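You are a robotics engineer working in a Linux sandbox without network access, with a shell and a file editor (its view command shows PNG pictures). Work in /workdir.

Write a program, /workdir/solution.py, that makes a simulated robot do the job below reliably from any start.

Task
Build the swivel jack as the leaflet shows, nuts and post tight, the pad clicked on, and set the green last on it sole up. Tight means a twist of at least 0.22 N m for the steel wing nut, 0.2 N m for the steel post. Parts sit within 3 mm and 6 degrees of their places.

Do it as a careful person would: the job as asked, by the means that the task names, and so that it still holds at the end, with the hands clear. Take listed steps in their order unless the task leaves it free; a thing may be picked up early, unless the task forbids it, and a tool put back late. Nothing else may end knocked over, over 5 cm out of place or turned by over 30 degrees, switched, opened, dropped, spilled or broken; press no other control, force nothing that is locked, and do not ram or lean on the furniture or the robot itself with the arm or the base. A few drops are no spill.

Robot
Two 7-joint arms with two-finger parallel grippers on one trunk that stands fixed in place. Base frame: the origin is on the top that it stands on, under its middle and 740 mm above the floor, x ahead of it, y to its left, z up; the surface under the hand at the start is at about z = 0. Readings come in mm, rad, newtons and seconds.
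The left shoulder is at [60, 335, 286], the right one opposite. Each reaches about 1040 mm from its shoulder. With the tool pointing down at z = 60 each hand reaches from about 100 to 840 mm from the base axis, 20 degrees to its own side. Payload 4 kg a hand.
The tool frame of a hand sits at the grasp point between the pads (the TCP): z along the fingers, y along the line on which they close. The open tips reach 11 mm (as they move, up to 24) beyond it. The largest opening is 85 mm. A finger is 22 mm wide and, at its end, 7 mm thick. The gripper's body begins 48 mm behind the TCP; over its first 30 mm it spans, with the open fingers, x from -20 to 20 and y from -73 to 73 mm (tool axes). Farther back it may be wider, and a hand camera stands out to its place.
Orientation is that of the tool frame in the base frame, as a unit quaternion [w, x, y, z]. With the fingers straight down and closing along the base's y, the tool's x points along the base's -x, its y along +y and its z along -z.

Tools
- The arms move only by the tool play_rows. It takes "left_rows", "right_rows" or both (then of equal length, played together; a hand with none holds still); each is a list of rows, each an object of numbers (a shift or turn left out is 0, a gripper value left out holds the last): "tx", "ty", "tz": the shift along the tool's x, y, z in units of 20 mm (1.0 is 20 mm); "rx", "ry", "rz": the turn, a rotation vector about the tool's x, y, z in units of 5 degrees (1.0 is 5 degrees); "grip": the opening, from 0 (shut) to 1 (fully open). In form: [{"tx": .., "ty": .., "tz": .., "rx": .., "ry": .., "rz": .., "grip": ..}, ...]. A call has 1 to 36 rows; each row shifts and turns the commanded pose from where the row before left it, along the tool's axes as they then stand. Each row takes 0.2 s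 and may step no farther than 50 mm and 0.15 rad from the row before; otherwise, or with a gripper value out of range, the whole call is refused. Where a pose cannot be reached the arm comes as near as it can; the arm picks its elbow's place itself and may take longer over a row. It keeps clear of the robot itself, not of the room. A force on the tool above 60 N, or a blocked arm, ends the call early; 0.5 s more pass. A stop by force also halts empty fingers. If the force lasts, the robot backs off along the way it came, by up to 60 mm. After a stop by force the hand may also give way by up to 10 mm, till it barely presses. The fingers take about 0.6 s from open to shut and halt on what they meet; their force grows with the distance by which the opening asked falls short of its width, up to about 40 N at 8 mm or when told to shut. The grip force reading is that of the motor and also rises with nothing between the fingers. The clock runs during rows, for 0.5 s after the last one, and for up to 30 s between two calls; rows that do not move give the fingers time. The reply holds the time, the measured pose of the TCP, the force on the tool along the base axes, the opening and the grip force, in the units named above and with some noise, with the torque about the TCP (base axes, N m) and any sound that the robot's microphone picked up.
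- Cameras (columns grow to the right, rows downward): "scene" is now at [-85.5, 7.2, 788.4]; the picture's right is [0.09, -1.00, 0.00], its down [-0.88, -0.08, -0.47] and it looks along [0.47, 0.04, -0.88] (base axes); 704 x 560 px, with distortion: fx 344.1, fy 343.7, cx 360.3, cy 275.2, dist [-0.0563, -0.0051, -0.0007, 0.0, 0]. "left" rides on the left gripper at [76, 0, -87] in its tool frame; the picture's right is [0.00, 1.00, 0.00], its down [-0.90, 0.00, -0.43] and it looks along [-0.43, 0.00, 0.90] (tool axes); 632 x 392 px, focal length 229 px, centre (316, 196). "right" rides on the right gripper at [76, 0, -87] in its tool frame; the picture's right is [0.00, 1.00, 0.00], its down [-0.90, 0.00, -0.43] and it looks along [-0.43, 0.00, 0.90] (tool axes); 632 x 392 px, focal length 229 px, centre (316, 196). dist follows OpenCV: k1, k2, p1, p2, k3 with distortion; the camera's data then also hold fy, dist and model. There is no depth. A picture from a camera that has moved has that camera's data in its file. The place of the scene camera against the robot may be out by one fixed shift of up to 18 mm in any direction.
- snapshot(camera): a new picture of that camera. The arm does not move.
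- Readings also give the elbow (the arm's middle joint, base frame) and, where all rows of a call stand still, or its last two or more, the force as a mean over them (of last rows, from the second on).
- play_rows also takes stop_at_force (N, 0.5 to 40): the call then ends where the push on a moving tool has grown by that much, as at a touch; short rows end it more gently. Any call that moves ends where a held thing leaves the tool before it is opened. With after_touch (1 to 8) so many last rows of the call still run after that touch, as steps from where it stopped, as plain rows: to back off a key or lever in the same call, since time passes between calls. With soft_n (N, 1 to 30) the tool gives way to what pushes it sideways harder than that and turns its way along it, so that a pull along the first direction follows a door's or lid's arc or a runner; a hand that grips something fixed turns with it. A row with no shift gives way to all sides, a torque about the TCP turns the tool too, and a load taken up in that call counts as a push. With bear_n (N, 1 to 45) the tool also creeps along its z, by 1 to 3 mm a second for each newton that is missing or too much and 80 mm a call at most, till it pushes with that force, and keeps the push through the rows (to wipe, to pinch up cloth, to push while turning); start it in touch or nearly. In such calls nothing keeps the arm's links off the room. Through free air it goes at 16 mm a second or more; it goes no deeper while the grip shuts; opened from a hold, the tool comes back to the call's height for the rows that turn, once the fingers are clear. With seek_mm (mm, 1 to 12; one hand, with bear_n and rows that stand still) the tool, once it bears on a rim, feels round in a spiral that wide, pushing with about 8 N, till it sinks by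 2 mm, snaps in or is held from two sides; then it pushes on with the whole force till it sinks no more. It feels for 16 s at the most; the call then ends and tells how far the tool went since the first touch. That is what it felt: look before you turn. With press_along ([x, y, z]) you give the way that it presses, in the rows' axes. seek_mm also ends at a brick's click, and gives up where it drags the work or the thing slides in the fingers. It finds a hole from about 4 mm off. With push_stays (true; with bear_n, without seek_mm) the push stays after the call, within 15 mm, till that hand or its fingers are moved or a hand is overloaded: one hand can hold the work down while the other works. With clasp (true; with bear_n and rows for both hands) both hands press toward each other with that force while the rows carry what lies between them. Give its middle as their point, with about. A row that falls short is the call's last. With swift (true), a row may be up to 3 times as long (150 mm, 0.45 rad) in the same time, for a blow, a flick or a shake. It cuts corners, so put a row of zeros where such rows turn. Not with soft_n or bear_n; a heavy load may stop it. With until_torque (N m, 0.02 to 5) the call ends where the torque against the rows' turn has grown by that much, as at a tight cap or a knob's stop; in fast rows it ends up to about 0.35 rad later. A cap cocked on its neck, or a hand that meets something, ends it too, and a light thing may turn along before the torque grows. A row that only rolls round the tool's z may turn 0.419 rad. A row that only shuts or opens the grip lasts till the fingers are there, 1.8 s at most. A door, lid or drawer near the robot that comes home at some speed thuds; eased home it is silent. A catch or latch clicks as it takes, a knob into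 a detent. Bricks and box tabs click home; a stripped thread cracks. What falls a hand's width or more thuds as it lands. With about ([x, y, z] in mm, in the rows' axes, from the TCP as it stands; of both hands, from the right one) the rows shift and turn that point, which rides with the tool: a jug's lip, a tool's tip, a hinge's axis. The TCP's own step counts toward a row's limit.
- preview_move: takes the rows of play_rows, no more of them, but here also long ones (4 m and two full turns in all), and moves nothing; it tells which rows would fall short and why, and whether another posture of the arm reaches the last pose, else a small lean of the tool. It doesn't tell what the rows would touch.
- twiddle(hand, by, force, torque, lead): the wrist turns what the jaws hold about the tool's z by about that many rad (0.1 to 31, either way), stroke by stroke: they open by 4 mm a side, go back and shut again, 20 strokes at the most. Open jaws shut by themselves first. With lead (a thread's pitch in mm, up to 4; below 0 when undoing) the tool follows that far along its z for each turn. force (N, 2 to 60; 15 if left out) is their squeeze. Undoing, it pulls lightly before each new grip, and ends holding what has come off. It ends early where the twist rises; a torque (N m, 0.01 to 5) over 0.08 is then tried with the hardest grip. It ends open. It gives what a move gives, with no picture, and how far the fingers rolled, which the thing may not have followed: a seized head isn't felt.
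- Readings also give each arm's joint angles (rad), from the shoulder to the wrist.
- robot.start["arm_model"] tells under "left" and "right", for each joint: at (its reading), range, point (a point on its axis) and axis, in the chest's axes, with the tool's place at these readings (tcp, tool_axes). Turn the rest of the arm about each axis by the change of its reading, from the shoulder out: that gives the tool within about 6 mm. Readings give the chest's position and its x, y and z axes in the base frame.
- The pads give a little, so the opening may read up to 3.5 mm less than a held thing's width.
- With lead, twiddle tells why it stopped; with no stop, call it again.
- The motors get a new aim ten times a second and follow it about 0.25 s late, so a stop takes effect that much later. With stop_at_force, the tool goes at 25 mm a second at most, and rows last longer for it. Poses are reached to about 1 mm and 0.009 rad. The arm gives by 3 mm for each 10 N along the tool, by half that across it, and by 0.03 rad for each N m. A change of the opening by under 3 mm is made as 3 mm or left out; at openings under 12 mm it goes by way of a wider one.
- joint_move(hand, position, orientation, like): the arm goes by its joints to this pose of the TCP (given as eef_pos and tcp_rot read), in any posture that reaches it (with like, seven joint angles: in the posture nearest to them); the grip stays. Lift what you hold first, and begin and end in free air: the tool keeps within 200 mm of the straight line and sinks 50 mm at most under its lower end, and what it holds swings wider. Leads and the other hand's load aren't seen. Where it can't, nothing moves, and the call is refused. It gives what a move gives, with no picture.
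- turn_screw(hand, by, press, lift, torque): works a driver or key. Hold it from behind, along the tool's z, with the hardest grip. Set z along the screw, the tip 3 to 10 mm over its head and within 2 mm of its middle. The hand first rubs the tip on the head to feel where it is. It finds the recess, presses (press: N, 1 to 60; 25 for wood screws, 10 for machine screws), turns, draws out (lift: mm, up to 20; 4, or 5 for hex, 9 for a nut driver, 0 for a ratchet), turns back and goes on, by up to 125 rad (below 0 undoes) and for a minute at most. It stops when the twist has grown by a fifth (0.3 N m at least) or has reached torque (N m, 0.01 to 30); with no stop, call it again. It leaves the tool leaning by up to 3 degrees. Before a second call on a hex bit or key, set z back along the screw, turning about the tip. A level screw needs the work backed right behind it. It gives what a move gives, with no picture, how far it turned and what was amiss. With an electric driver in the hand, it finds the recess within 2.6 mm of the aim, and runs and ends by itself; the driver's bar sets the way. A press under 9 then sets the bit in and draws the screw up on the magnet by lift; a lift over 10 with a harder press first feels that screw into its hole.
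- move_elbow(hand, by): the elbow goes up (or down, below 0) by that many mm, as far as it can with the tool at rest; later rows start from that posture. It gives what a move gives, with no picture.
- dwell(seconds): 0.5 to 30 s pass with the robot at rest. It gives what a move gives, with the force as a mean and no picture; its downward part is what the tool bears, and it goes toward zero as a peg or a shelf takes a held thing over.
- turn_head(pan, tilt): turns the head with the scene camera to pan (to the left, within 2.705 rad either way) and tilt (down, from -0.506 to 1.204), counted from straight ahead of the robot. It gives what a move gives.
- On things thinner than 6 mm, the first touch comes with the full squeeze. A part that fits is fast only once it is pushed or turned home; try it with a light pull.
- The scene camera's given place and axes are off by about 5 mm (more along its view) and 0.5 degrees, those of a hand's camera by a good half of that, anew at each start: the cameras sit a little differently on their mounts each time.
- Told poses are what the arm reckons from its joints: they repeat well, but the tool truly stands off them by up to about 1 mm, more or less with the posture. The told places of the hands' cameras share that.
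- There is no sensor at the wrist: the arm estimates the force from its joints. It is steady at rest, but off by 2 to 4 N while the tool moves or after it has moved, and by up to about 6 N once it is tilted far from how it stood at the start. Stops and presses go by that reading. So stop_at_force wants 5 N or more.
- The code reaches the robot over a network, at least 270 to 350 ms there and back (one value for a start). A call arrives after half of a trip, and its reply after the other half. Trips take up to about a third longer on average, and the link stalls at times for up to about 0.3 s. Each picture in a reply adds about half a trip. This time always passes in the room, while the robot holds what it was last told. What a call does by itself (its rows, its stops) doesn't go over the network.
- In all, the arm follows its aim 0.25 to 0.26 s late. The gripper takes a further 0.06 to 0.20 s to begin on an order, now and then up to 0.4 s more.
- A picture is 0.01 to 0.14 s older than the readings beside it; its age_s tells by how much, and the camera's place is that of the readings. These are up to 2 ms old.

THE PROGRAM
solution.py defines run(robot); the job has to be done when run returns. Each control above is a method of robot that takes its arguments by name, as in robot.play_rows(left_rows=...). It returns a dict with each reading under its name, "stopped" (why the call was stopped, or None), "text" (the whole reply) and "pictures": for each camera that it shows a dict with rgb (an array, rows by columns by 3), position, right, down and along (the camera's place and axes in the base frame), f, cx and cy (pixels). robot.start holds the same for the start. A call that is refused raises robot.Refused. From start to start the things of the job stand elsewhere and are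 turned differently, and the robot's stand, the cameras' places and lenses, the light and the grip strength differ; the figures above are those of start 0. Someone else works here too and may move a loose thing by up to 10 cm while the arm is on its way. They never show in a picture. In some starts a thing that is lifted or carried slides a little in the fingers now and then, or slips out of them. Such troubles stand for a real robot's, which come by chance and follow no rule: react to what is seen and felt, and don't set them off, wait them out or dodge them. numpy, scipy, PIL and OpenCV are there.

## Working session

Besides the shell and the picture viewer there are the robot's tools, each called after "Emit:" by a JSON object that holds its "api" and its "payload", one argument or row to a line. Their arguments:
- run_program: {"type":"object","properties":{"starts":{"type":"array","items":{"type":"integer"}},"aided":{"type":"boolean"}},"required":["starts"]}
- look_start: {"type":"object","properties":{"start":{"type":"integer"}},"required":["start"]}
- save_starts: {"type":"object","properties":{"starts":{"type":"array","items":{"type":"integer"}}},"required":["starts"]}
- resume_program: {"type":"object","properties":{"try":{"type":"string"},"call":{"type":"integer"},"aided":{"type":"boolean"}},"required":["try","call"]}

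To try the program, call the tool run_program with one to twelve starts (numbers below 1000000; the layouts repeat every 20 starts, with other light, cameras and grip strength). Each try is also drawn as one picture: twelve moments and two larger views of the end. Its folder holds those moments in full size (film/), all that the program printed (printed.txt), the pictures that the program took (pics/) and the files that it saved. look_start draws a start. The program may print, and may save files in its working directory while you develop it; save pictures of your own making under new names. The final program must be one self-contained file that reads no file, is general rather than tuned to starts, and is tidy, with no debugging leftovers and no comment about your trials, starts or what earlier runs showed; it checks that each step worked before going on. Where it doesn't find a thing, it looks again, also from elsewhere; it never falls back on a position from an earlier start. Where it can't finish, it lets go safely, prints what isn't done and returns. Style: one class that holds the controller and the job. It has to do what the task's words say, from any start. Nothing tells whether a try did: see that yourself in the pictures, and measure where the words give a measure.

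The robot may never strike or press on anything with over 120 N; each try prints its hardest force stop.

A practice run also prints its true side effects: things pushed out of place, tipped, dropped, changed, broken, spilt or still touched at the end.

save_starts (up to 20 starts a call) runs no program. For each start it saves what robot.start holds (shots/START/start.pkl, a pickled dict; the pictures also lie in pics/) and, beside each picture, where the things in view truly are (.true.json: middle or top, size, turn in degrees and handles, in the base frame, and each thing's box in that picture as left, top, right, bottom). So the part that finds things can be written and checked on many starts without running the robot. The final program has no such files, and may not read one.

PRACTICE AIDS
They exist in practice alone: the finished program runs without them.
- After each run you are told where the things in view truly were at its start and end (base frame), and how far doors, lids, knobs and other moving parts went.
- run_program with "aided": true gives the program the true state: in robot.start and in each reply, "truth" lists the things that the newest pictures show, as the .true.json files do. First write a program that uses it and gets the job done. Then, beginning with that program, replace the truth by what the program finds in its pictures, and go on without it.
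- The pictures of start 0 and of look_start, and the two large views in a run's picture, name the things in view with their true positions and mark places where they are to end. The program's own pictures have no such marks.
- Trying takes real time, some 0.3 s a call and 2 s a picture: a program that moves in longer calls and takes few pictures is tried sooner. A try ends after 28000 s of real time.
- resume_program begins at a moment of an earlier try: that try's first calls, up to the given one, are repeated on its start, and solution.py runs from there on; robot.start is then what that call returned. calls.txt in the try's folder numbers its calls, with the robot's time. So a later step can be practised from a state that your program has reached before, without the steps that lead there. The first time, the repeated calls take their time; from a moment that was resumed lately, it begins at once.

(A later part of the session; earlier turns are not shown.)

```bash
cd /workdir && cat src/c_vis.py src/d_find.py src/e_arm.py
```

```text
# ---------------------------------------------------------------- measuring in pictures

def project(view, points):
    local = (points - view.T[:3, 3]) @ view.T[:3, :3]
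    depth = np.maximum(local[..., 2:], 1.0)
    return local[..., :2] / depth * view.f + view.centre, depth[..., 0]


def on_level(view, pixels, z):
    """Where the pixels' rays meet a level plane."""
    pixels = np.asarray(pixels, float)
    rays = np.concatenate([(pixels - view.centre) / view.f, np.ones_like(pixels[..., :1])], -1) @ view.T[:3, :3].T
    return view.T[:3, 3] + rays * (z - view.T[2, 3]) / np.minimum(rays[..., 2:], -1e-3)


def in_picture(view, points):
    pixel, depth = project(view, points)
    height, width = view.free.shape
    inside = (depth > 20) & (pixel > 3).all(-1) & (pixel < (width - 4, height - 4)).all(-1)
    pixel = np.where(inside[..., None], pixel, 0).round().astype(int)
    return inside & view.free[pixel[..., 1], pixel[..., 0]]


def hidden_by(shape, eye, points):
    hidden = np.zeros(len(points), bool)
    for piece in shape.solids:
        near = points @ piece.planes[:, :3].T + piece.planes[:, 3] + 0.15
        fall = near - (piece.planes[:, :3] @ eye + piece.planes[:, 3] + 0.15)
        t = near / np.where(np.abs(fall) < 1e-9, 1e-9, fall)
        hidden |= np.where(fall > 0, t, 0.0).max(1) < np.where(fall > 0, 1.0, t).min(1)
    return hidden


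def unhidden(view, points, others):
    """Which of the points the camera sees past the fingers and the other (shape, pose) pairs."""
    seen, eye = in_picture(view, points), view.T[:3, 3]
    low, high = np.minimum(points.min(0), eye), np.maximum(points.max(0), eye)
    for shape, T in others:
        corners = apply(T, shape.corners)
        if (corners.min(0) < high).all() and (corners.max(0) > low).all() and seen.any():
            back = inverse(T)
            seen[seen] = ~hidden_by(shape, apply(back, eye), apply(back, points[seen]))
    return seen


def visible_edges(shape, T, view, others=()):
    toward = apply(inverse(T), view.T[:3, 3]) - shape.points
    a, b = (toward * shape.first).sum(1) > 0, (toward * shape.second).sum(1) > 0
    index = np.flatnonzero((a != b) | (shape.sharp & a))
    return index[unhidden(view, apply(T, shape.points[index]), [(shape, T), *others])]


def in_the_way(shape, T, views, others):
    """Those of the others that hide some of the shape in one of the views."""
    points = apply(T, shape.skin[::5])
    ends = np.vstack([points, *(view.T[:3, 3] for view in views)])
    low, high = ends.min(0), ends.max(0)
    return [(other, place) for other, place in others for corners in [apply(place, other.corners)]
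            if (corners.min(0) < high).all() and (corners.max(0) > low + 0.5).all() for back in [inverse(place)]
            if any(hidden_by(other, apply(back, view.T[:3, 3]), apply(back, points)).any() for view in views)]


def match_edges(shape, T, view, index, reach):
    """For each edge sample, the nearest step in the picture across that edge."""
    points = apply(T, shape.points[index])
    pixel, depth = project(view, points)
    along = project(view, points + shape.tangents[index] @ T[:3, :3].T)[0] - pixel
    normal = unit(along)[:, ::-1] * (1, -1)
    offsets = np.arange(-reach - 1, reach + 1.01, 0.5)
    at = (pixel[:, None] + offsets[:, None] * normal[:, None]).astype(np.float32)
    profile = cv2.remap(view.tones, at[..., 0], at[..., 1], cv2.INTER_LINEAR, borderMode=cv2.BORDER_REPLICATE)
    slope = np.linalg.norm(profile[:, 2:] - profile[:, :-2], axis=2)
    left, mid, right = slope[:, :-2], slope[:, 1:-1], slope[:, 2:]
    strength = mid / (mid + 0.03) * ((mid >= left) & (mid >= right))
    best = np.arange(len(index)), (strength * np.exp(-0.5 * (offsets[2:-2] / (0.6 * reach)) ** 2)).argmax(1)
    left, mid, right = left[best], mid[best], right[best]
    miss = offsets[2:-2][best[1]] + 0.25 * np.clip((right - left) / np.maximum(2 * mid - left - right, 1e-6), -1, 1)
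    sight = (pixel - view.centre) / view.f
    pull = np.c_[normal, -(normal * sight).sum(1)] * (view.f / depth)[:, None] @ view.T[:3, :3].T
    return Record(points=points, pull=pull, miss=miss, strength=strength[best] ** 2,
                  length=np.minimum(np.linalg.norm(along, axis=1), 4.0))


def slopes(match, centre):
    """How the matched edges move in the picture with a shift and with a turn about the centre."""
    return np.c_[match.pull, np.radians(np.cross(match.points - centre, match.pull))]


def robust_step(J, matches, reach, prior, moved):
    miss = np.concatenate([m.miss for m in matches])
    trust = np.concatenate([m.strength * m.length for m in matches]) * 0.3
    step = np.zeros(len(moved))
    for _ in range(4):
        weighted = J.T * (trust / (1 + ((miss - J @ step) / (0.25 * reach)) ** 2))
        step = np.linalg.solve(weighted @ J + prior, weighted @ miss - prior @ moved)
    return step


def fit(shape, T, views, slack, reaches=(6, 4, 3, 2, 2), others=(), axes=np.eye(3)):
    """The pose near T whose edges match the views; slack bounds its shifts and turns along the axes."""
    frame = np.kron(np.eye(2), axes)
    prior, moved = frame @ np.diag(1 / np.square(slack)) @ frame.T, np.zeros(6)
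    others = in_the_way(shape, T, views, others)
    for reach in reaches:
        centre = apply(T, shape.middle)
        matches = [match_edges(shape, T, view, index, reach) for view in views
                   for index in [visible_edges(shape, T, view, others)] if len(index)]
        if not matches:
            break
        step = robust_step(np.vstack([slopes(m, centre) for m in matches]), matches, reach, prior, moved)
        moved += step
        T = twisted(T, step[:3], step[3:], centre)
    return T


def edge_support(shape, T, views, others=()):
    """The share of the shape's visible edges that the views show, from 0 to 1."""
    got = total = 0.0
    for view in views:
        index = visible_edges(shape, T, view, others)
        if len(index):
            m = match_edges(shape, T, view, index, 2)
            got += (m.length * m.strength * np.exp(-0.5 * (m.miss / 0.7) ** 2)).sum()
            total += m.length.sum()
    return got / (total + 5)


def calibrate(shape, T, views):
    """How the camera truly sits on its mount, and the pose of a level thing seen in all the views."""
    mount, moved = np.eye(4), np.zeros(12)
    prior = np.diag(1 / np.square([4, 4, 4, 0.4, 0.4, 0.4, 30, 30, 0.02, 0.01, 0.01, 10]))
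    for reach in (14, 12, 10, 10, 8, 8, 6, 6, 4, 4, 3, 3, 2, 2, 2):
        blocks, matches = [], []
        for view in views:
            view.T = view.told @ mount
            index = visible_edges(shape, T, view)
            if len(index) > 20:
                matches.append(match_edges(shape, T, view, index, reach))
                own = -slopes(matches[-1], view.T[:3, 3]) @ np.kron(np.eye(2), view.T[:3, :3])
                blocks.append(np.c_[own, slopes(matches[-1], T[:3, 3])])
        step = robust_step(np.vstack(blocks), matches, reach, prior, moved)
        moved += step
        mount, T = mount @ pose(step[:3], step[3:6]), twisted(T, step[6:9], step[9:], T[:3, 3])
    for view in views:
        view.T = view.told @ mount
    return Record(mount=mount, T=T, support=edge_support(shape, T, views))


# ---------------------------------------------------------------- finding things by colour

def chroma(rgb):
    tones = np.log(cv2.GaussianBlur(rgb.astype(np.float32), (0, 0), 0.7) + 6)
    return tones[..., ::2] - tones[..., 1:2]


def wood_tint(view):
    """The colour cast of the bench top, which fills most of a view from above."""
    rows, columns = np.nonzero(view.free[::4, ::4])
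    spots = on_level(view, 4 * np.c_[columns, rows], 0)
    bench = (np.abs(spots[:, :2] - (300, 100)) < (220, 500)).all(1)
    tints = view.chroma[::4, ::4][rows[bench], columns[bench]]
    warmth = tints[:, 0] - tints[:, 1]
    return np.median(tints[warmth > np.percentile(warmth, 40)], axis=0)


def colours_of(tints):
    """The colour of each pixel, from its tint against the wood's."""
    red, blue = np.moveaxis(tints, -1, 0)
    return np.select([(red < -0.4) & (red + blue < -0.6), red < -0.27, (blue < -0.27) & (red < 0.3),
                      (red > 0.25) & (blue > -0.1 - red / 5), blue - 0.6 * red > 0.21],
                     [GREEN, TEAL, GOLD, RED, GREY], WOOD).astype(np.uint8)


def fill(canvas, pixels, value):
    outline = cv2.convexHull((np.clip(pixels, -2e4, 2e4) * 16).astype(np.int32))
    cv2.fillConvexPoly(canvas, outline, value, shift=4)


def paint(canvas, shape, T, view, corner=(0, 0), value=None):
    """Draws the shape's pieces from the back to the front, each in its colour or all in one value."""
    pieces = [(apply(T, piece.corners), piece.colour) for piece in shape.solids]
    for points, colour in sorted(pieces, key=lambda piece: -piece[0].mean(0) @ view.T[:3, 2]):
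        depth = (points - view.T[:3, 3]) @ view.T[:3, 2] - 30
        ahead = depth > 0
        share = depth[ahead, None] / (depth[ahead, None] - depth[~ahead])
        cut = points[ahead, None] + share[..., None] * (points[~ahead] - points[ahead, None])
        if ahead.any():
            pixels = project(view, np.vstack([points[ahead], cut.reshape(-1, 3)]))[0]
            fill(canvas, pixels - corner, colour if value is None else value)


def colour_match(shape, T, view, evidence, reach=0):
    """How well the shape's outline fits the evidence of its colour, and the best shift in pixels."""
    corners = apply(T, shape.corners)
    pixels = project(view, corners)[0]
    corner, size = np.floor(pixels.min(0)) - 5, np.ceil(np.ptp(pixels, axis=0)).astype(int) + 11
    if size.max() > 700:
        return 0.0, np.zeros(2)
    drawn = np.zeros(size[::-1], np.uint8)
    paint(drawn, shape, T, view, corner)
    inside, covered = (drawn == shape.colour).astype(np.float32), (drawn > 0).astype(np.uint8)
    if shape.colour == GREY:  # steel mirrors the wood except where it faces up
        top = np.full(size[::-1], 0.15, np.float32)
        fill(top, pixels[corners[:, 2] > corners[:, 2].max() - 9 * np.sin(np.radians(tilt_of(T))) - 1] - corner, 1)
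        inside *= top
    for x, y, radius, low, high in shape.holes:
        z = high if T[2, 2] > 0 else low
        if z is not None:
            fill(inside, project(view, apply(T, turned((radius, z), x=x, y=y, sides=12)))[0] - corner, 0)
    around = cv2.dilate(covered, np.ones((7, 7), np.uint8)) > covered
    stencil = (inside / max(inside.sum(), 1) - around / max(around.sum(), 1)).astype(np.float32)
    window = cv2.warpAffine(evidence, np.c_[np.eye(2), reach - corner], tuple(size + 2 * reach),
                            flags=cv2.INTER_NEAREST, borderValue=0.3)
    _, best, _, at = cv2.minMaxLoc(cv2.matchTemplate(window, stencil, cv2.TM_CCORR))
    return max(best, 0.0), np.array(at, float) - reach


def mark_plates(view, built):
    """Notes where the view shows the tops of the built plates, and where those look smooth and thus bare."""
    faces, grey = np.zeros_like(view.colours), view.tones.mean(2)
    pieces = [(apply(thing.T, piece.corners), k == 0 and thing.name in PLATES and thing.name != "index block")
              for thing in built for k, piece in enumerate(thing.shape.solids)]
    pieces.append((apply(built[0].T, LABEL + 0.1 * UP), False))
    for number, (points, wide) in enumerate(sorted(pieces, key=lambda piece: piece[0][:, 2].max())):
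        pixels, depth = project(view, points)
        if depth.min() > 30:
            fill(faces, pixels, 0)
            fill(faces, pixels[points[:, 2] > points[:, 2].max() - 1], wide * (number + 1))
    for number in np.unique(faces * view.free)[1:]:
        face = smooth = cv2.erode((view.free & (faces == number)).astype(np.uint8), np.ones((3, 3), np.uint8)) > 0
        for _ in range(3):
            trust = (smooth + 0.02 * face).astype(np.float32)
            shading = cv2.blur(grey * trust, (61, 61)) / (cv2.blur(trust, (61, 61)) + 1e-6)
            smooth = face & (np.abs(grey - shading) < 0.05)
        view.plates, view.bare = view.plates | face, view.bare | smooth


def evidence_of(view, colour, others):
    """1 where the view shows the colour, 0 where not, and a little where other things are in the way."""
    covered = (~view.free).astype(np.uint8)
    for shape, T in others:
        if shape.solids[0].colour != WOOD:
            paint(covered, shape, T, view, value=1)
    covered = (cv2.dilate(covered, np.ones((3, 3), np.uint8)) > 0) & ~view.plates
    return np.where(covered, 0.3, (view.colours == colour) & ~view.bare).astype(np.float32)


def blobs(view, evidence):
    """Patches of the colour, as their pixel and their area in mm2 on the bench."""
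    mask = cv2.morphologyEx((evidence > 0.5).astype(np.uint8), cv2.MORPH_OPEN, np.ones((2, 2), np.uint8))
    _, _, stats, centres = cv2.connectedComponentsWithStats(cv2.dilate(mask, np.ones((3, 3), np.uint8)))
    depth = project(view, on_level(view, centres[1:], 20))[1]
    return zip(centres[1:], stats[1:, cv2.CC_STAT_AREA] * (depth / view.f) ** 2)


# ---------------------------------------------------------------- the arms and hands

SHOULDERS = {"left": np.array([60.0, 335.0, 286.0]), "right": np.array([60.0, -335.0, 286.0])}
UPPER_ARM, FOREARM, WRIST = 420.8, 314.4, 309.5
JOINT_RANGE = np.array([[-3.05, -2.19, -3.05, 0.04, -3.05, -2.04, -3.05], [3.05, 2.19, 3.05, 2.53, 3.05, 2.04, 3.05]])
CAMERA = np.array([76.0, 0.0, -87.0])
FULLY_OPEN = 85.0
GIVE = 0.3  # mm per newton along the tool
LEANS = [0] + [side * lean for lean in (12, 24, 36, 43, 50, 66, 78, 90, 102, 114, 130) for side in (1, -1)]


def partner(hand):
    return "right" if hand == "left" else "left"


def finger_tip(width):
    """How far the tips reach beyond the TCP at this opening."""
    return np.sqrt(57.15 ** 2 - (width / 2 - 5.8) ** 2) - 32.8


@lru_cache(maxsize=None)
def hand_model(width):
    half, tip, knuckle = width / 2, finger_tip(width), 65 + width / 8.5
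    finger = [(half, tip), (half + 7, tip), (half + 13, tip - 30), (half, tip - 38)]
    links = [(half + 3, tip - 38), (half + 16, tip - 28), (half + 35, tip - 40), (knuckle, -57), (knuckle, -85),
             (12, -85), (12, -60)]
    pieces = [[(x, side * y, z) for y, z in outline for x in (-thick, thick)]
              for outline, thick in ((finger, 11), (links, 20)) for side in (-1, 1)]
    pieces += [np.vstack([box((-20, 20), (-42, 42), (-47,)), turned((42, -66), (42, -160), sides=12)]),
               turned((50, -160), (50, -360), sides=12), box((44, 102), (-19, 19), (-130, -72)),
               box((-60, -30), (-28, 28), (-118, -68)), box((30, 85), (-49, 49), (-162, -124))]
    shape = model([(GREY, piece) for piece in pieces], step=9)
    shape.in_view = Record(solids=shape.solids[:5], corners=shape.corners)
    return shape


def hand_shape(width):
    return hand_model(int(np.clip(round(width), 0, FULLY_OPEN)))


def wrist_of(T):
    return T[:3, 3] - WRIST * T[:3, 2]


def euler_pairs(M):
    """Both z-y-z angle triples of each rotation."""
    a, c = np.arctan2(M[:, 1, 2], M[:, 0, 2]), np.arctan2(M[:, 2, 1], -M[:, 2, 0])
    b = np.arccos(np.clip(M[:, 2, 2], -1, 1))
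    both = np.stack([np.c_[a, b, c], np.c_[a + np.pi, -b, c + np.pi]], 1)
    return (both + np.pi) % (2 * np.pi) - np.pi


def postures(hand, T):
    """Joint angles that put the tool at T, each with a strain that grows toward limits and a low elbow."""
    span = wrist_of(T) - SHOULDERS[hand]
    length = np.linalg.norm(span)
    if not 252 < length < UPPER_ARM + FOREARM - 12:
        return np.zeros((1, 7)), np.array([np.inf])
    way, swivel = span / length, np.radians(np.arange(-60.0, 61, 15))[:, None]
    along = (UPPER_ARM ** 2 - FOREARM ** 2 + length ** 2) / (2 * length)
    high = unit(UP - way * way[2])
    out = np.cos(swivel) * high + np.sin(swivel) * np.cross(way, high)
    elbow = way * along + np.sqrt(UPPER_ARM ** 2 - along ** 2) * out
    upper, fore, hinge = elbow / UPPER_ARM, (span - elbow) / FOREARM, np.cross(out, way)
    first, second = (np.stack([np.cross(hinge, link), hinge, link], -1) for link in (upper, fore))
    joints = np.zeros((len(swivel), 2, 2, 7))
    joints[..., :3] = euler_pairs(first)[:, :, None]
    joints[..., 3] = np.arccos(upper[0] @ fore[0])
    joints[..., 4:] = euler_pairs(second.transpose(0, 2, 1) @ (T[:3, :3] * (-1, -1, 1)))[:, None]
    side = 1 if hand == "left" else -1
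    joints = joints.reshape(-1, 7) * (-side, 1, side, 1, side, 1, side)
    room = np.minimum(joints - JOINT_RANGE[0], JOINT_RANGE[1] - joints)
    strain = (10 * np.maximum(0, 0.5 - room - 0.25 * np.eye(7)[3]) ** 2).sum(1) + np.repeat(swivel ** 2, 4)
    strain += 2 * np.maximum(0, np.abs(joints[:, [2, 4]]) - 1.4).sum(1) + max(0, length - 620) / 70
    return joints, np.where(room.min(1) > 0.03, strain, np.inf)


def strain_at(hand, *poses):
    return max(postures(hand, T)[1].min() for T in poses)


def wrapped(angle):
    return (angle + 180) % 360 - 180


def yaw_between(A, B):
    """The turn about the vertical that brings A nearest to B."""
    R = B[:3, :3] @ A[:3, :3].T
    return np.degrees(np.arctan2(R[1, 0] - R[0, 1], R[0, 0] + R[1, 1]))


def bearing(hand, T):
    return heading(wrist_of(T) - SHOULDERS[hand])


def winding(hand, T):
    """About how far the wrist is rolled from the middle of its range, where the camera faces outward."""
    return wrapped(yaw_between(pointing_down(180), T) - bearing(hand, T))


def overwound(hand, T):
    return max(0, abs(winding(hand, T)) - 140) / 15


def between(A, B, step=45.0, turn_step=8.0, yaw=None, count=None):
    """Poses from A (left out) to B on a straight line, turning by `yaw` about the vertical on the way."""
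    yaw = yaw_between(A, B) if yaw is None else yaw
    rest, shift = turn_between(spin(yaw) @ A, B), B[:3, 3] - A[:3, 3]
    count = count or max(1, np.ceil(max(np.linalg.norm(shift) / step, (abs(yaw) + np.linalg.norm(rest)) / turn_step)))
    return [pose(A[:3, 3] + t * shift, (spin(t * yaw) @ A @ pose(turn=t * rest))[:3, :3])
            for t in np.arange(1, count + 1) / count]


def unwound(hand, A, B):
    """The turn about the vertical from A to B that keeps the wrist within its range."""
    short = yaw_between(A, B)
    roll = winding(hand, B) - winding(hand, A) + wrapped(bearing(hand, B) - bearing(hand, A))
    return short + 360 * round((roll - short) / 360)


def upright(T):
    return twisted(T, 0, tip_over(T[:3, 2], -UP), T[:3, 3])


def course(hand, start, goal, height=0.0, detour=0.0, pace=(45.0, 8.0), erect=True):
    """A way up to the height, across and down again. Far moves are best made erect, so that the wrist can't flip."""
    high = [shifted(T, max(0, height - T[2, 3]) * UP) for T in (start, goal)]
    far, turn = gap(start, goal)
    level = [upright(T) if erect and slant_of(T) > 25 and (far > 150 or turn > 30) else T for T in high]
    outward = unit((start[:3, 3] + goal[:3, 3] - 2 * SHOULDERS[hand]) * (1, 1, 0) + (150, 0, 0))
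    middle = [shifted(between(*level, yaw=unwound(hand, *level), count=2)[0], detour * outward)] * (detour > 0)
    corners, way = [start, high[0], level[0], *middle, level[1], high[1], goal], [start]
    for A, B in zip(corners, corners[1:]):
        if max(gap(A, B)) > 0.01:
            way += between(A, B, *pace, unwound(hand, A, B))
    return way


def rolled(T, angle, step=23.0):
    """Poses that roll the tool about its own z, clockwise as seen from behind."""
    count = np.ceil(abs(angle) / step)
    return [T @ spin(angle * i / count) for i in np.arange(1, count + 1)]


def part_way(A, B, share):
    return A @ pose(share * (inverse(A) @ B)[:3, 3], share * turn_between(A, B))


def rows_through(poses):
    """The rows of play_rows that lead from the first pose through the others."""
    steps = [np.r_[(inverse(A) @ B)[:3, 3] / 20, turn_between(A, B) / 5] for A, B in zip(poses, poses[1:])]
    return [dict(zip(("tx", "ty", "tz", "rx", "ry", "rz"), step.round(5).tolist())) for step in steps]


def parked(hand, reach=410, height=290, lean=0, aside=48):
    outward = spin(aside if hand == "left" else -aside)
    return shifted(outward @ pose((reach, 0, height)) @ pointing_down(180, lean), SHOULDERS[hand] * (1, 1, 0))


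def viewing(point, yaw, lean, distance):
    """The tool's pose from which its camera sees the point well clear of the fingers."""
    T = pointing_down(yaw, lean)
    return shifted(T, point - apply(T, CAMERA + distance * unit(np.array([-0.25, 0.0, 1.0]))))
```

```bash
cd /workdir && cat src/g_class.py
```

```text
class JackBuilder:
    """The controller for both arms, and the job. A step that cannot be done raises RuntimeError."""

    def __init__(self, robot):
        self.robot, self.reading = robot, robot.start
        self.mount = {camera: np.eye(4) for camera in (*HANDS, "scene")}
        self.wood = {}
        self.fixtures = [(TRUNK, np.eye(4))]
        self.bed, self.things = None, []
        self.held = dict.fromkeys(HANDS)
        self.aimed = {hand: self.tool(hand) for hand in HANDS}
        self.shunned, self.snapped = [], False

    # ------------------------------------------------------------ readings and moves

    def tool(self, hand):
        turn = Rotation.from_quat(np.roll(self.reading[hand + "_tcp_rot"], -1))
        return pose(self.reading[hand + "_eef_pos"], turn.as_matrix())

    def width(self, hand):
        return self.reading[hand + "_gripper_width"]

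    def force(self, hand):
        return np.array(self.reading[hand + "_wrist_force"])

    def call(self, control, **arguments):
        """Runs a control of the robot; returns why it was stopped or refused, if it was."""
        try:
            self.reading = getattr(self.robot, control)(**arguments)
        except self.robot.Refused as refusal:
            return f"refused: {refusal}"
        if "hand" in arguments:
            self.aimed[arguments["hand"]] = self.tool(arguments["hand"])
        self.snapped |= "snap" in str(self.reading.get("heard"))
        return self.reading["stopped"]

    def follow(self, hand, way, opening=None, **options):
        """Moves the tool through the poses and keeps track of the commanded one, on which rows build."""
        for first in range(0, len(way), 36):
            leg = [self.aimed[hand], *way[first:first + 36]]
            rows = rows_through(leg)
            if opening is not None:
                rows[0]["grip"] = float(np.clip(opening / FULLY_OPEN, 0, 1))
            stopped = self.call("play_rows", **{hand + "_rows": rows}, **options)
            stopped = stopped or "out of reach" in self.reading["text"] and "out of reach"
            now = self.tool(hand)
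            if stopped and "on the row's line" in stopped:
                self.aimed[hand] = min((T for A, B in zip(leg, leg[1:]) for T in between(A, B, 0.2, 0.5)),
                                       key=lambda T: sum(gap(T, now)))
            elif "bear_n" in options and not stopped:
                drawn = now if "seek_mm" in options else leg[-1]
                self.aimed[hand] = shifted(drawn, ((now - drawn)[2, 3] - GIVE * self.force(hand)[2]) * UP)
            elif stopped or max(gap(leg[-1], now)) > 25:
                self.aimed[hand] = now
            else:
                free = not options and max(gap(leg[0], leg[-1])) > 8
                self.aimed[hand] = part_way(leg[-1], now, 0.4 * free)
            if stopped:
                return stopped
        return None

    def glide(self, hand, goal, step=20.0, **options):
        return self.follow(hand, between(self.aimed[hand], goal, step), **options)

    def rise(self, hand, by, step=20.0):
        return self.glide(hand, shifted(self.aimed[hand], by * UP), step)

    def set_opening(self, hand, width):
        self.follow(hand, [self.aimed[hand]], width)

    def obstacles(self, *but):
        return self.fixtures + [(thing.shape, thing.T) for thing in self.things
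                                if thing.hand is None and not any(thing is other for other in but)]

    def room(self, hand, T, enough):
        """The clearance of the hand, with what it holds, if it stood at T."""
        others, thing, other = self.obstacles(), self.held[hand], partner(hand)
        others.append((hand_shape(self.width(other)), self.tool(other)))
        if self.held[other]:
            others.append((self.held[other].shape, self.tool(other) @ self.held[other].in_hand))
        least = clearance(hand_shape(self.width(hand)), T, others, enough)
        return min(least, clearance(thing.shape, T @ thing.in_hand, others, enough)) if thing else least

    def routes(self, hand, goal):
        """Clear ways to the goal, the lowest first."""
        start, heavy = self.aimed[hand], self.held[hand] and self.held[hand].shape.radius > 100
        at_ends = min(self.room(hand, T, 30) for T in (start, goal))
        at_ends = min(at_ends - 1, 0.7 * at_ends)
        heights = 0, *max(start[2, 3], goal[2, 3]) + np.array([0, 35, 70, 120, 180, 250])
        for erect, height, detour in product((True, False), heights, (0, 130)):
            way = course(hand, start, goal, height, detour, (25.0, 5.0) if heavy else (45.0, 8.0), erect)
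            if all(strain_at(hand, T) < np.inf and self.room(hand, T, 21) >= min(20, at_ends + min(
                    np.linalg.norm((T - end)[:2, 3]) for end in (start, goal)) / 8) for T in way[1:]):
                yield way

    def in_reach(self, hand, way):
        """Whether the arm, from its present posture, follows the whole way."""
        stride = -(-len(way) // 36)
        rows = rows_through([*way[:-1:stride], way[-1]])
        try:
            return "every row is in reach" in self.robot.preview_move(**{hand + "_rows": rows})["text"]
        except self.robot.Refused:
            return False

    def go(self, hand, goal, then=(), opening=None):
        for way in islice(self.routes(hand, goal), 3):
            if self.in_reach(hand, [*way, goal, *then]):
                return not self.follow(hand, way[1:] or way, opening) and max(gap(self.tool(hand), goal)) < 5
        return False

    def travel(self, hand, goal, then=(), opening=None):
        """Goes through free air to the goal, in a posture that also reaches the poses `then`."""
        self.untwist(hand, 2.3)
        self.raise_elbow(hand)
        return (self.go(hand, goal, then, opening) or self.unroll(hand) and self.go(hand, goal, then, opening)
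                or self.untwist(hand, 1.4) and self.go(hand, goal, then, opening))

    def unroll(self, hand):
        """Turns a wrist that is near the end of its roll back toward the middle."""
        roll = self.reading[hand + "_joint angles"][6] * (1 if hand == "left" else -1)
        way = rolled(self.aimed[hand], -75 * np.sign(roll), 15)
        return abs(roll) > 2.2 and all(self.room(hand, T, 11) > 10 for T in way) and not self.follow(hand, way)

    def raise_elbow(self, hand, beyond=80):
        """Lifts an elbow that has swung far to the side."""
        way = unit(wrist_of(self.tool(hand)) - SHOULDERS[hand])
        elbow = self.reading[hand + "_elbow"] - SHOULDERS[hand]
        out = elbow - elbow @ way * way
        sunk = np.linalg.norm(out) * np.hypot(*way[:2]) - out[2]
        if sunk > beyond:
            self.call("move_elbow", hand=hand, by=float(sunk))

    def untwist(self, hand, beyond):
        """Brings an arm whose shoulder or wrist is wound up beyond that angle back into its plain posture.

        The joints are moved where the upper arm is nearly upright and the wrist nearly straight.
        """
        joints = self.reading[hand + "_joint angles"]
        if max(abs(joints[0]), abs(joints[2]), abs(joints[4]) + 0.7 * (joints[5] < 0)) < beyond:
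            return False
        T = parked(hand, 550, 330, -42)
        joints, strain = postures(hand, T)
        return any(self.go(hand, S) for S in (T, *(parked(hand, aside=aside) for aside in (48, 20, -5)))) and not self.call(
            "joint_move", hand=hand, position=T[:3, 3].tolist(), like=joints[strain.argmin()].tolist(),
            orientation=np.roll(Rotation.from_matrix(T[:3, :3]).as_quat(), 1).tolist())

    def park(self, hand):
        if gap(self.tool(hand), parked(hand))[0] > 30 and self.travel(hand, parked(hand)):
            if self.untwist(hand, 1.8):
                self.go(hand, parked(hand))
            self.raise_elbow(hand, 10)

    def make_way(self, hand):
        self.park(partner(hand))

    # ------------------------------------------------------------ looking

    def view_of(self, camera, picture):
        rgb, centre = np.ascontiguousarray(picture["rgb"]), np.array([picture["cx"], picture["cy"]]) - 0.5
        axes = np.column_stack([picture["right"], picture["down"], picture["along"]])
        told = pose(picture["position"], Rotation.from_matrix(axes).as_matrix())
        if "dist" in picture:
            lens = np.array([[picture["f"], 0, centre[0]], [0, picture["f"], centre[1]], [0, 0, 1]])
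            rgb = cv2.undistort(rgb, lens, np.array(picture["dist"], float))
        view = Record(told=told, T=told @ self.mount[camera], f=picture["f"], centre=centre, chroma=chroma(rgb),
                      tones=cv2.GaussianBlur(np.sqrt(rgb.astype(np.float32) / 255), (0, 0), 0.6))
        fingers = np.zeros(rgb.shape[:2], np.uint8)
        if camera in HANDS:
            paint(fingers, hand_shape(self.width(camera)).in_view, self.tool(camera), view, value=1)
        view.free = cv2.dilate(fingers, np.ones((5, 5), np.uint8)) == 0
        view.plates = view.bare = np.zeros_like(view.free)
        if camera not in self.wood:
            self.wood[camera] = wood_tint(view)
        view.colours = colours_of(view.chroma - self.wood[camera])
        return view

    def look(self, camera):
        return self.view_of(camera, self.robot.snapshot(camera=camera)["pictures"][camera])

    def look_at(self, hand, point, yaws=None, distance=270.0, leans=(-20, 0, -35, 15)):
        """A view of the point from one of these sides, or None if the hand gets to none."""
        now = yaw_between(pointing_down(0), self.tool(hand))
        options = []
        for (i, yaw), (k, lean) in product(enumerate(yaws or now + np.array([0, 30, -30, 60, -60, 100, -100, 180])),
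                                           enumerate(leans)):
            T = viewing(point, yaw, lean, distance)
            options.append((strain_at(hand, T) + 0.3 * i + 0.3 * k + 9 * (abs(winding(hand, T)) > 155), T))
        options = [T for cost, T in sorted(options, key=lambda option: option[0])
                   if cost < np.inf and self.room(hand, T, 25) >= 25]
        for T in options[:3]:
            if self.travel(hand, T, opening=None if self.held[hand] else FULLY_OPEN):
                return self.look(hand)
        return None

    def pinpoint(self, hand, shape, T, view, others):
        """The shape's pose near T in this view, and the camera's own share in it.

        That share turns with the hand, so a second view after a quarter turn tells it from the true place.
        """
        start, first, slack = self.aimed[hand], self.tool(hand), (2, 2, 0.01, 0.01, 0.01, 0.01)
        T = fit(shape, T, [view], slack, (4, 3, 2, 2), others())
        sides = [twisted(start, 0, turn * UP, T[:3, 3]) for turn in (90, -90)]
        if not any(self.go(hand, side) for side in sorted(sides, key=lambda side: abs(winding(hand, side)))):
            return T, np.zeros(3)
        second = fit(shape, T, [self.look(hand)], slack, (4, 3, 2, 2), others())
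        turn = spin(yaw_between(first, self.tool(hand)))[:2, :2]
        share = np.r_[np.linalg.solve(np.eye(2) - turn, (T - second)[:2, 3]), 0]
        self.go(hand, start)
        return T, share * (np.linalg.norm(share) < 3.5)

    def floor_under(self, points, margin=0.0, sunk=False):
        """The height of the bench, the board or whatever else bears at each point."""
        level = np.zeros(len(points))
        plates = [(thing.shape, thing.T) for thing in self.built() if thing.name in PLATES]
        for shape, T in plates + self.fixtures[1:3 if sunk else 4]:
            piece = shape.solids[0]
            local = apply(inverse(T), points) * (1, 1, 0) + piece.corners.mean(0) * UP
            level = np.maximum(level, (distance_to(piece, local) < margin) * (T[2, 3] + piece.corners[:, 2].max()))
        return level

    def settled(self, shape, T):
        """T lowered or raised until the shape rests on what is under it."""
        points = apply(T, shape.skin)
        in_holder = shape is KINDS["brass pin"] and tilt_of(T) < 10
        return shifted(T, (self.floor_under(points, -1.0, in_holder) - points[:, 2]).max() * UP)

    def likeness(self, shape, T, views, others):
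        """How well colour and edges in the views speak for the shape at T, from 0 to 1."""
        colour = [colour_match(shape, T, view, evidence_of(view, shape.colour, others), 1)[0] for view in views]
        return np.mean(colour) * edge_support(shape, T, views, others) if views else 0.0

    def showing(self, shape, T, views, others, count=3):
        """The nearest of the views that show most of the shape."""
        points = apply(T, shape.skin[::7])
        scored = [(np.linalg.norm(view.T[:3, 3] - T[:3, 3]) / share ** 2, view) for view in views
                  for share in [unhidden(view, points, others).mean()] if share > 0.45]
        return [view for _, view in sorted(scored, key=lambda pair: pair[0])[:count]]

    def measure(self, shape, T, views, others, thorough=False):
        """The likeness and the pose of a loose part near T: flat on its floor, or else leaning."""
        flat, others = T, in_the_way(shape, T, views, others)
        for reaches in ((6, 4), (3, 2, 2)):
            flat = self.settled(shape, self.levelled(shape, flat))
            flat = fit(shape, flat, views, (9, 9, 0.1, 0.1, 0.1, 20), reaches, others)
        found = [(1.1 * self.likeness(shape, flat, views, others), flat)]
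        if len(views) > 1 or shape.radius > 50:
            starts = [T]
            if thorough:
                starts += [self.settled(shape, twisted(flat, 0, spin(way)[:3, 0] * lean * 25 / max(25, shape.radius / 2),
                                                       apply(flat, shape.middle)))
                           for way in range(0, 360, 90) for lean in (28, 58)]
            for start in starts:
                leaning = fit(shape, start, views, (9, 9, 6, 20, 20, 20), (7, 5, 4, 3, 2, 2), others)
                resting = self.settled(shape, leaning)
                if gap(resting, leaning)[0] < 3.5 and gap(self.levelled(shape, leaning), leaning)[1] > 4:
                    found.append((self.likeness(shape, leaning, views, others), resting))
        return max(found, key=lambda pair: pair[0])

    @staticmethod
    def levelled(shape, T):
        """T tipped into the nearest way in which the shape rests on a flat floor."""
        ups = [T[:3, :3] @ pose(turn=rest)[2, :3] for rest in shape.rests]
        if not shape.period:
            across = unit(UP - T[2, 2] * T[:3, 2])
            ups = [pose(turn=rest)[2, 2] * T[:3, 2] + abs(pose(turn=rest)[2, 0]) * across for rest in shape.rests]
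        elif shape.period == 180:
            ups += [T[:3, :3] @ (pose(turn=rest)[2, :3] * (-1, -1, 1)) for rest in shape.rests]
        return twisted(T, 0, tip_over(max(ups, key=lambda up: up[2]), UP), apply(T, shape.middle))

    def guesses(self, shape, view, evidence, pixel):
        """The likeliest resting poses of the shape over a patch of its colour."""
        found = []
        for rest in shape.rests:
            span = shape.period if rest == UPRIGHT else 180 if shape.reversible else 360
            for yaw in range(0, max(span, 1), 20 if shape.radius < 40 else 10):
                T = spin(yaw) @ pose(turn=rest)
                for _ in range(2):
                    centre = apply(T, shape.body)
                    T = self.settled(shape, shifted(T, on_level(view, pixel, centre[2]) - centre))
                centre = apply(T, shape.body)
                at, depth = project(view, centre)
                score, shift = colour_match(shape, T, view, evidence, int(min(shape.radius, 30) * view.f / depth))
                found.append((score, shifted(T, on_level(view, at + shift, centre[2]) - centre)))
        return [T for score, T in sorted(found, key=lambda pair: -pair[0])[:2] if score > 0.3]

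    def candidates(self, names, views, others):
        """Likely poses of parts of one colour, best first, as (likeness in one view, name, pose)."""
        patches, tried, found = [], [], []
        for view in views:
            evidence = evidence_of(view, KINDS[names[0]].colour, others)
            for pixel, area in blobs(view, evidence):
                at = on_level(view, pixel, 20)
                if 50 < area < 30000 and (np.abs(at[:2] - (300, 110)) < (360, 640)).all():
                    patches.append((np.linalg.norm(at - view.T[:3, 3]) / area ** 0.25, at, area, pixel, view, evidence))
        for _, at, area, pixel, view, evidence in sorted(patches, key=lambda patch: patch[0]):
            if sum(np.linalg.norm(at - earlier) < 25 for earlier in tried) < 2:
                tried.append(at)
                for name in dict.fromkeys(names):
                    shape = KINDS[name]
                    for T in self.guesses(shape, view, evidence, pixel) if 0.1 < area / shape.radius ** 2 < 7 else ():
                        T = fit(shape, T, [view], (9, 9, 0.1, 0.1, 0.1, 20), (5, 3, 2))
                        score = colour_match(shape, T, view, evidence, 1)[0] * edge_support(shape, T, [view], others)
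                        found.append((score, name, T))
        return sorted(found, key=lambda entry: -entry[0])

    def spot(self, names, views, strictness=1.0):
        """Adds the named parts to the known things wherever the views show them. On the bed, shadows may deceive."""
        for colour in (GREEN, TEAL, RED, GOLD, GREY):
            wanted, others, patches = [name for name in names if KINDS[name].colour == colour], self.obstacles(), []
            for score, name, T in self.candidates(wanted, views, others) if wanted else ():
                shape, at = KINDS[name], apply(T, KINDS[name].middle)
                rivals = [patch for patch in patches if np.linalg.norm(patch.at - at) < 20 + shape.radius / 3]
                seen = self.showing(shape, T, views, others) if score > shape.least / 3 else []
                if seen and len(rivals) < 3 and not any(patch.score > max(0.4, 1.5 * score) for patch in rivals):
                    score, T = self.measure(shape, T, seen, others)
                    patches.append(Record(name=name, shape=shape, T=T, at=at, views=seen, score=score))
            for patch in sorted(patches, key=lambda patch: -patch.score):
                taken = any(distance_to(piece, apply(inverse(thing.T), patch.at)) < 5 for thing in self.things
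                            if thing.hand is None and not thing.built for piece in thing.shape.solids)
                if patch.name in wanted and patch.score > patch.shape.least / 3 and not taken:
                    if patch.score < 0.35:
                        patch.score, patch.T = self.measure(patch.shape, patch.T, patch.views, others, True)
                    on_bed = (np.abs(apply(inverse(self.bed.T), patch.at)[:2]) < (125, 70)).all()
                    if patch.score > strictness * (patch.shape.least + 0.1 * (on_bed and colour == GREY)):
                        wanted.remove(patch.name)
                        self.things = [thing for thing in self.things if thing.name != patch.name or thing.score]
                        self.things.append(Record(**vars(patch), hand=None, built=False))

    def built(self):
        return [thing for thing in self.things if thing.built]

    def missing(self):
        known = [thing.name for thing in self.things if thing.score]
        return [name for name in KINDS for _ in range(1 + (name in PAIRS) - known.count(name))]

    def find_bed(self, view):
        """The bed's pose from the patch of its size and colour, or None."""
        evidence, found = evidence_of(view, GREY, ()), [(0.12, None)]
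        for pixel, area in blobs(view, evidence):
            if 15000 < area < 70000:
                turns = [shifted(spin(yaw), on_level(view, pixel, BED_LEVEL + 10) - 10 * UP) for yaw in range(0, 180, 10)]
                T = max(turns, key=lambda T: colour_match(BED, T, view, evidence)[0])
                for end in (0, 180):
                    T = fit(BED, T @ spin(end), [view], (30, 30, 0.1, 0.1, 0.1, 10), (12, 8, 5, 3, 2))
                    label = project(view, apply(T, [(x, -58, 10) for x in range(50, 112, 4)]))[0]
                    shine = cv2.remap(view.tones, *label.T[:, None].astype(np.float32), cv2.INTER_LINEAR).mean()
                    found.append((self.likeness(BED, T, [view], ()) + 0.2 * (shine - 0.7), T))
        return max(found, key=lambda pair: pair[0])[1]

    def set_out(self, T):
        """Lays out the bed and what stands around it."""
        self.bed = Record(name="bed", shape=BED, T=T, score=1.0, hand=None, built=True)
        self.things = [self.bed]
        board = pose(T[:3, 3] + (BOARD_TOP - BED_LEVEL) * UP, (0, 0, heading(T[:3, 0])))
        self.fixtures = [(TRUNK, np.eye(4))] + [(shape, board) for shape in (BOARD, RACK, HOLDER, LEAFLET, FLANNEL)]
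```

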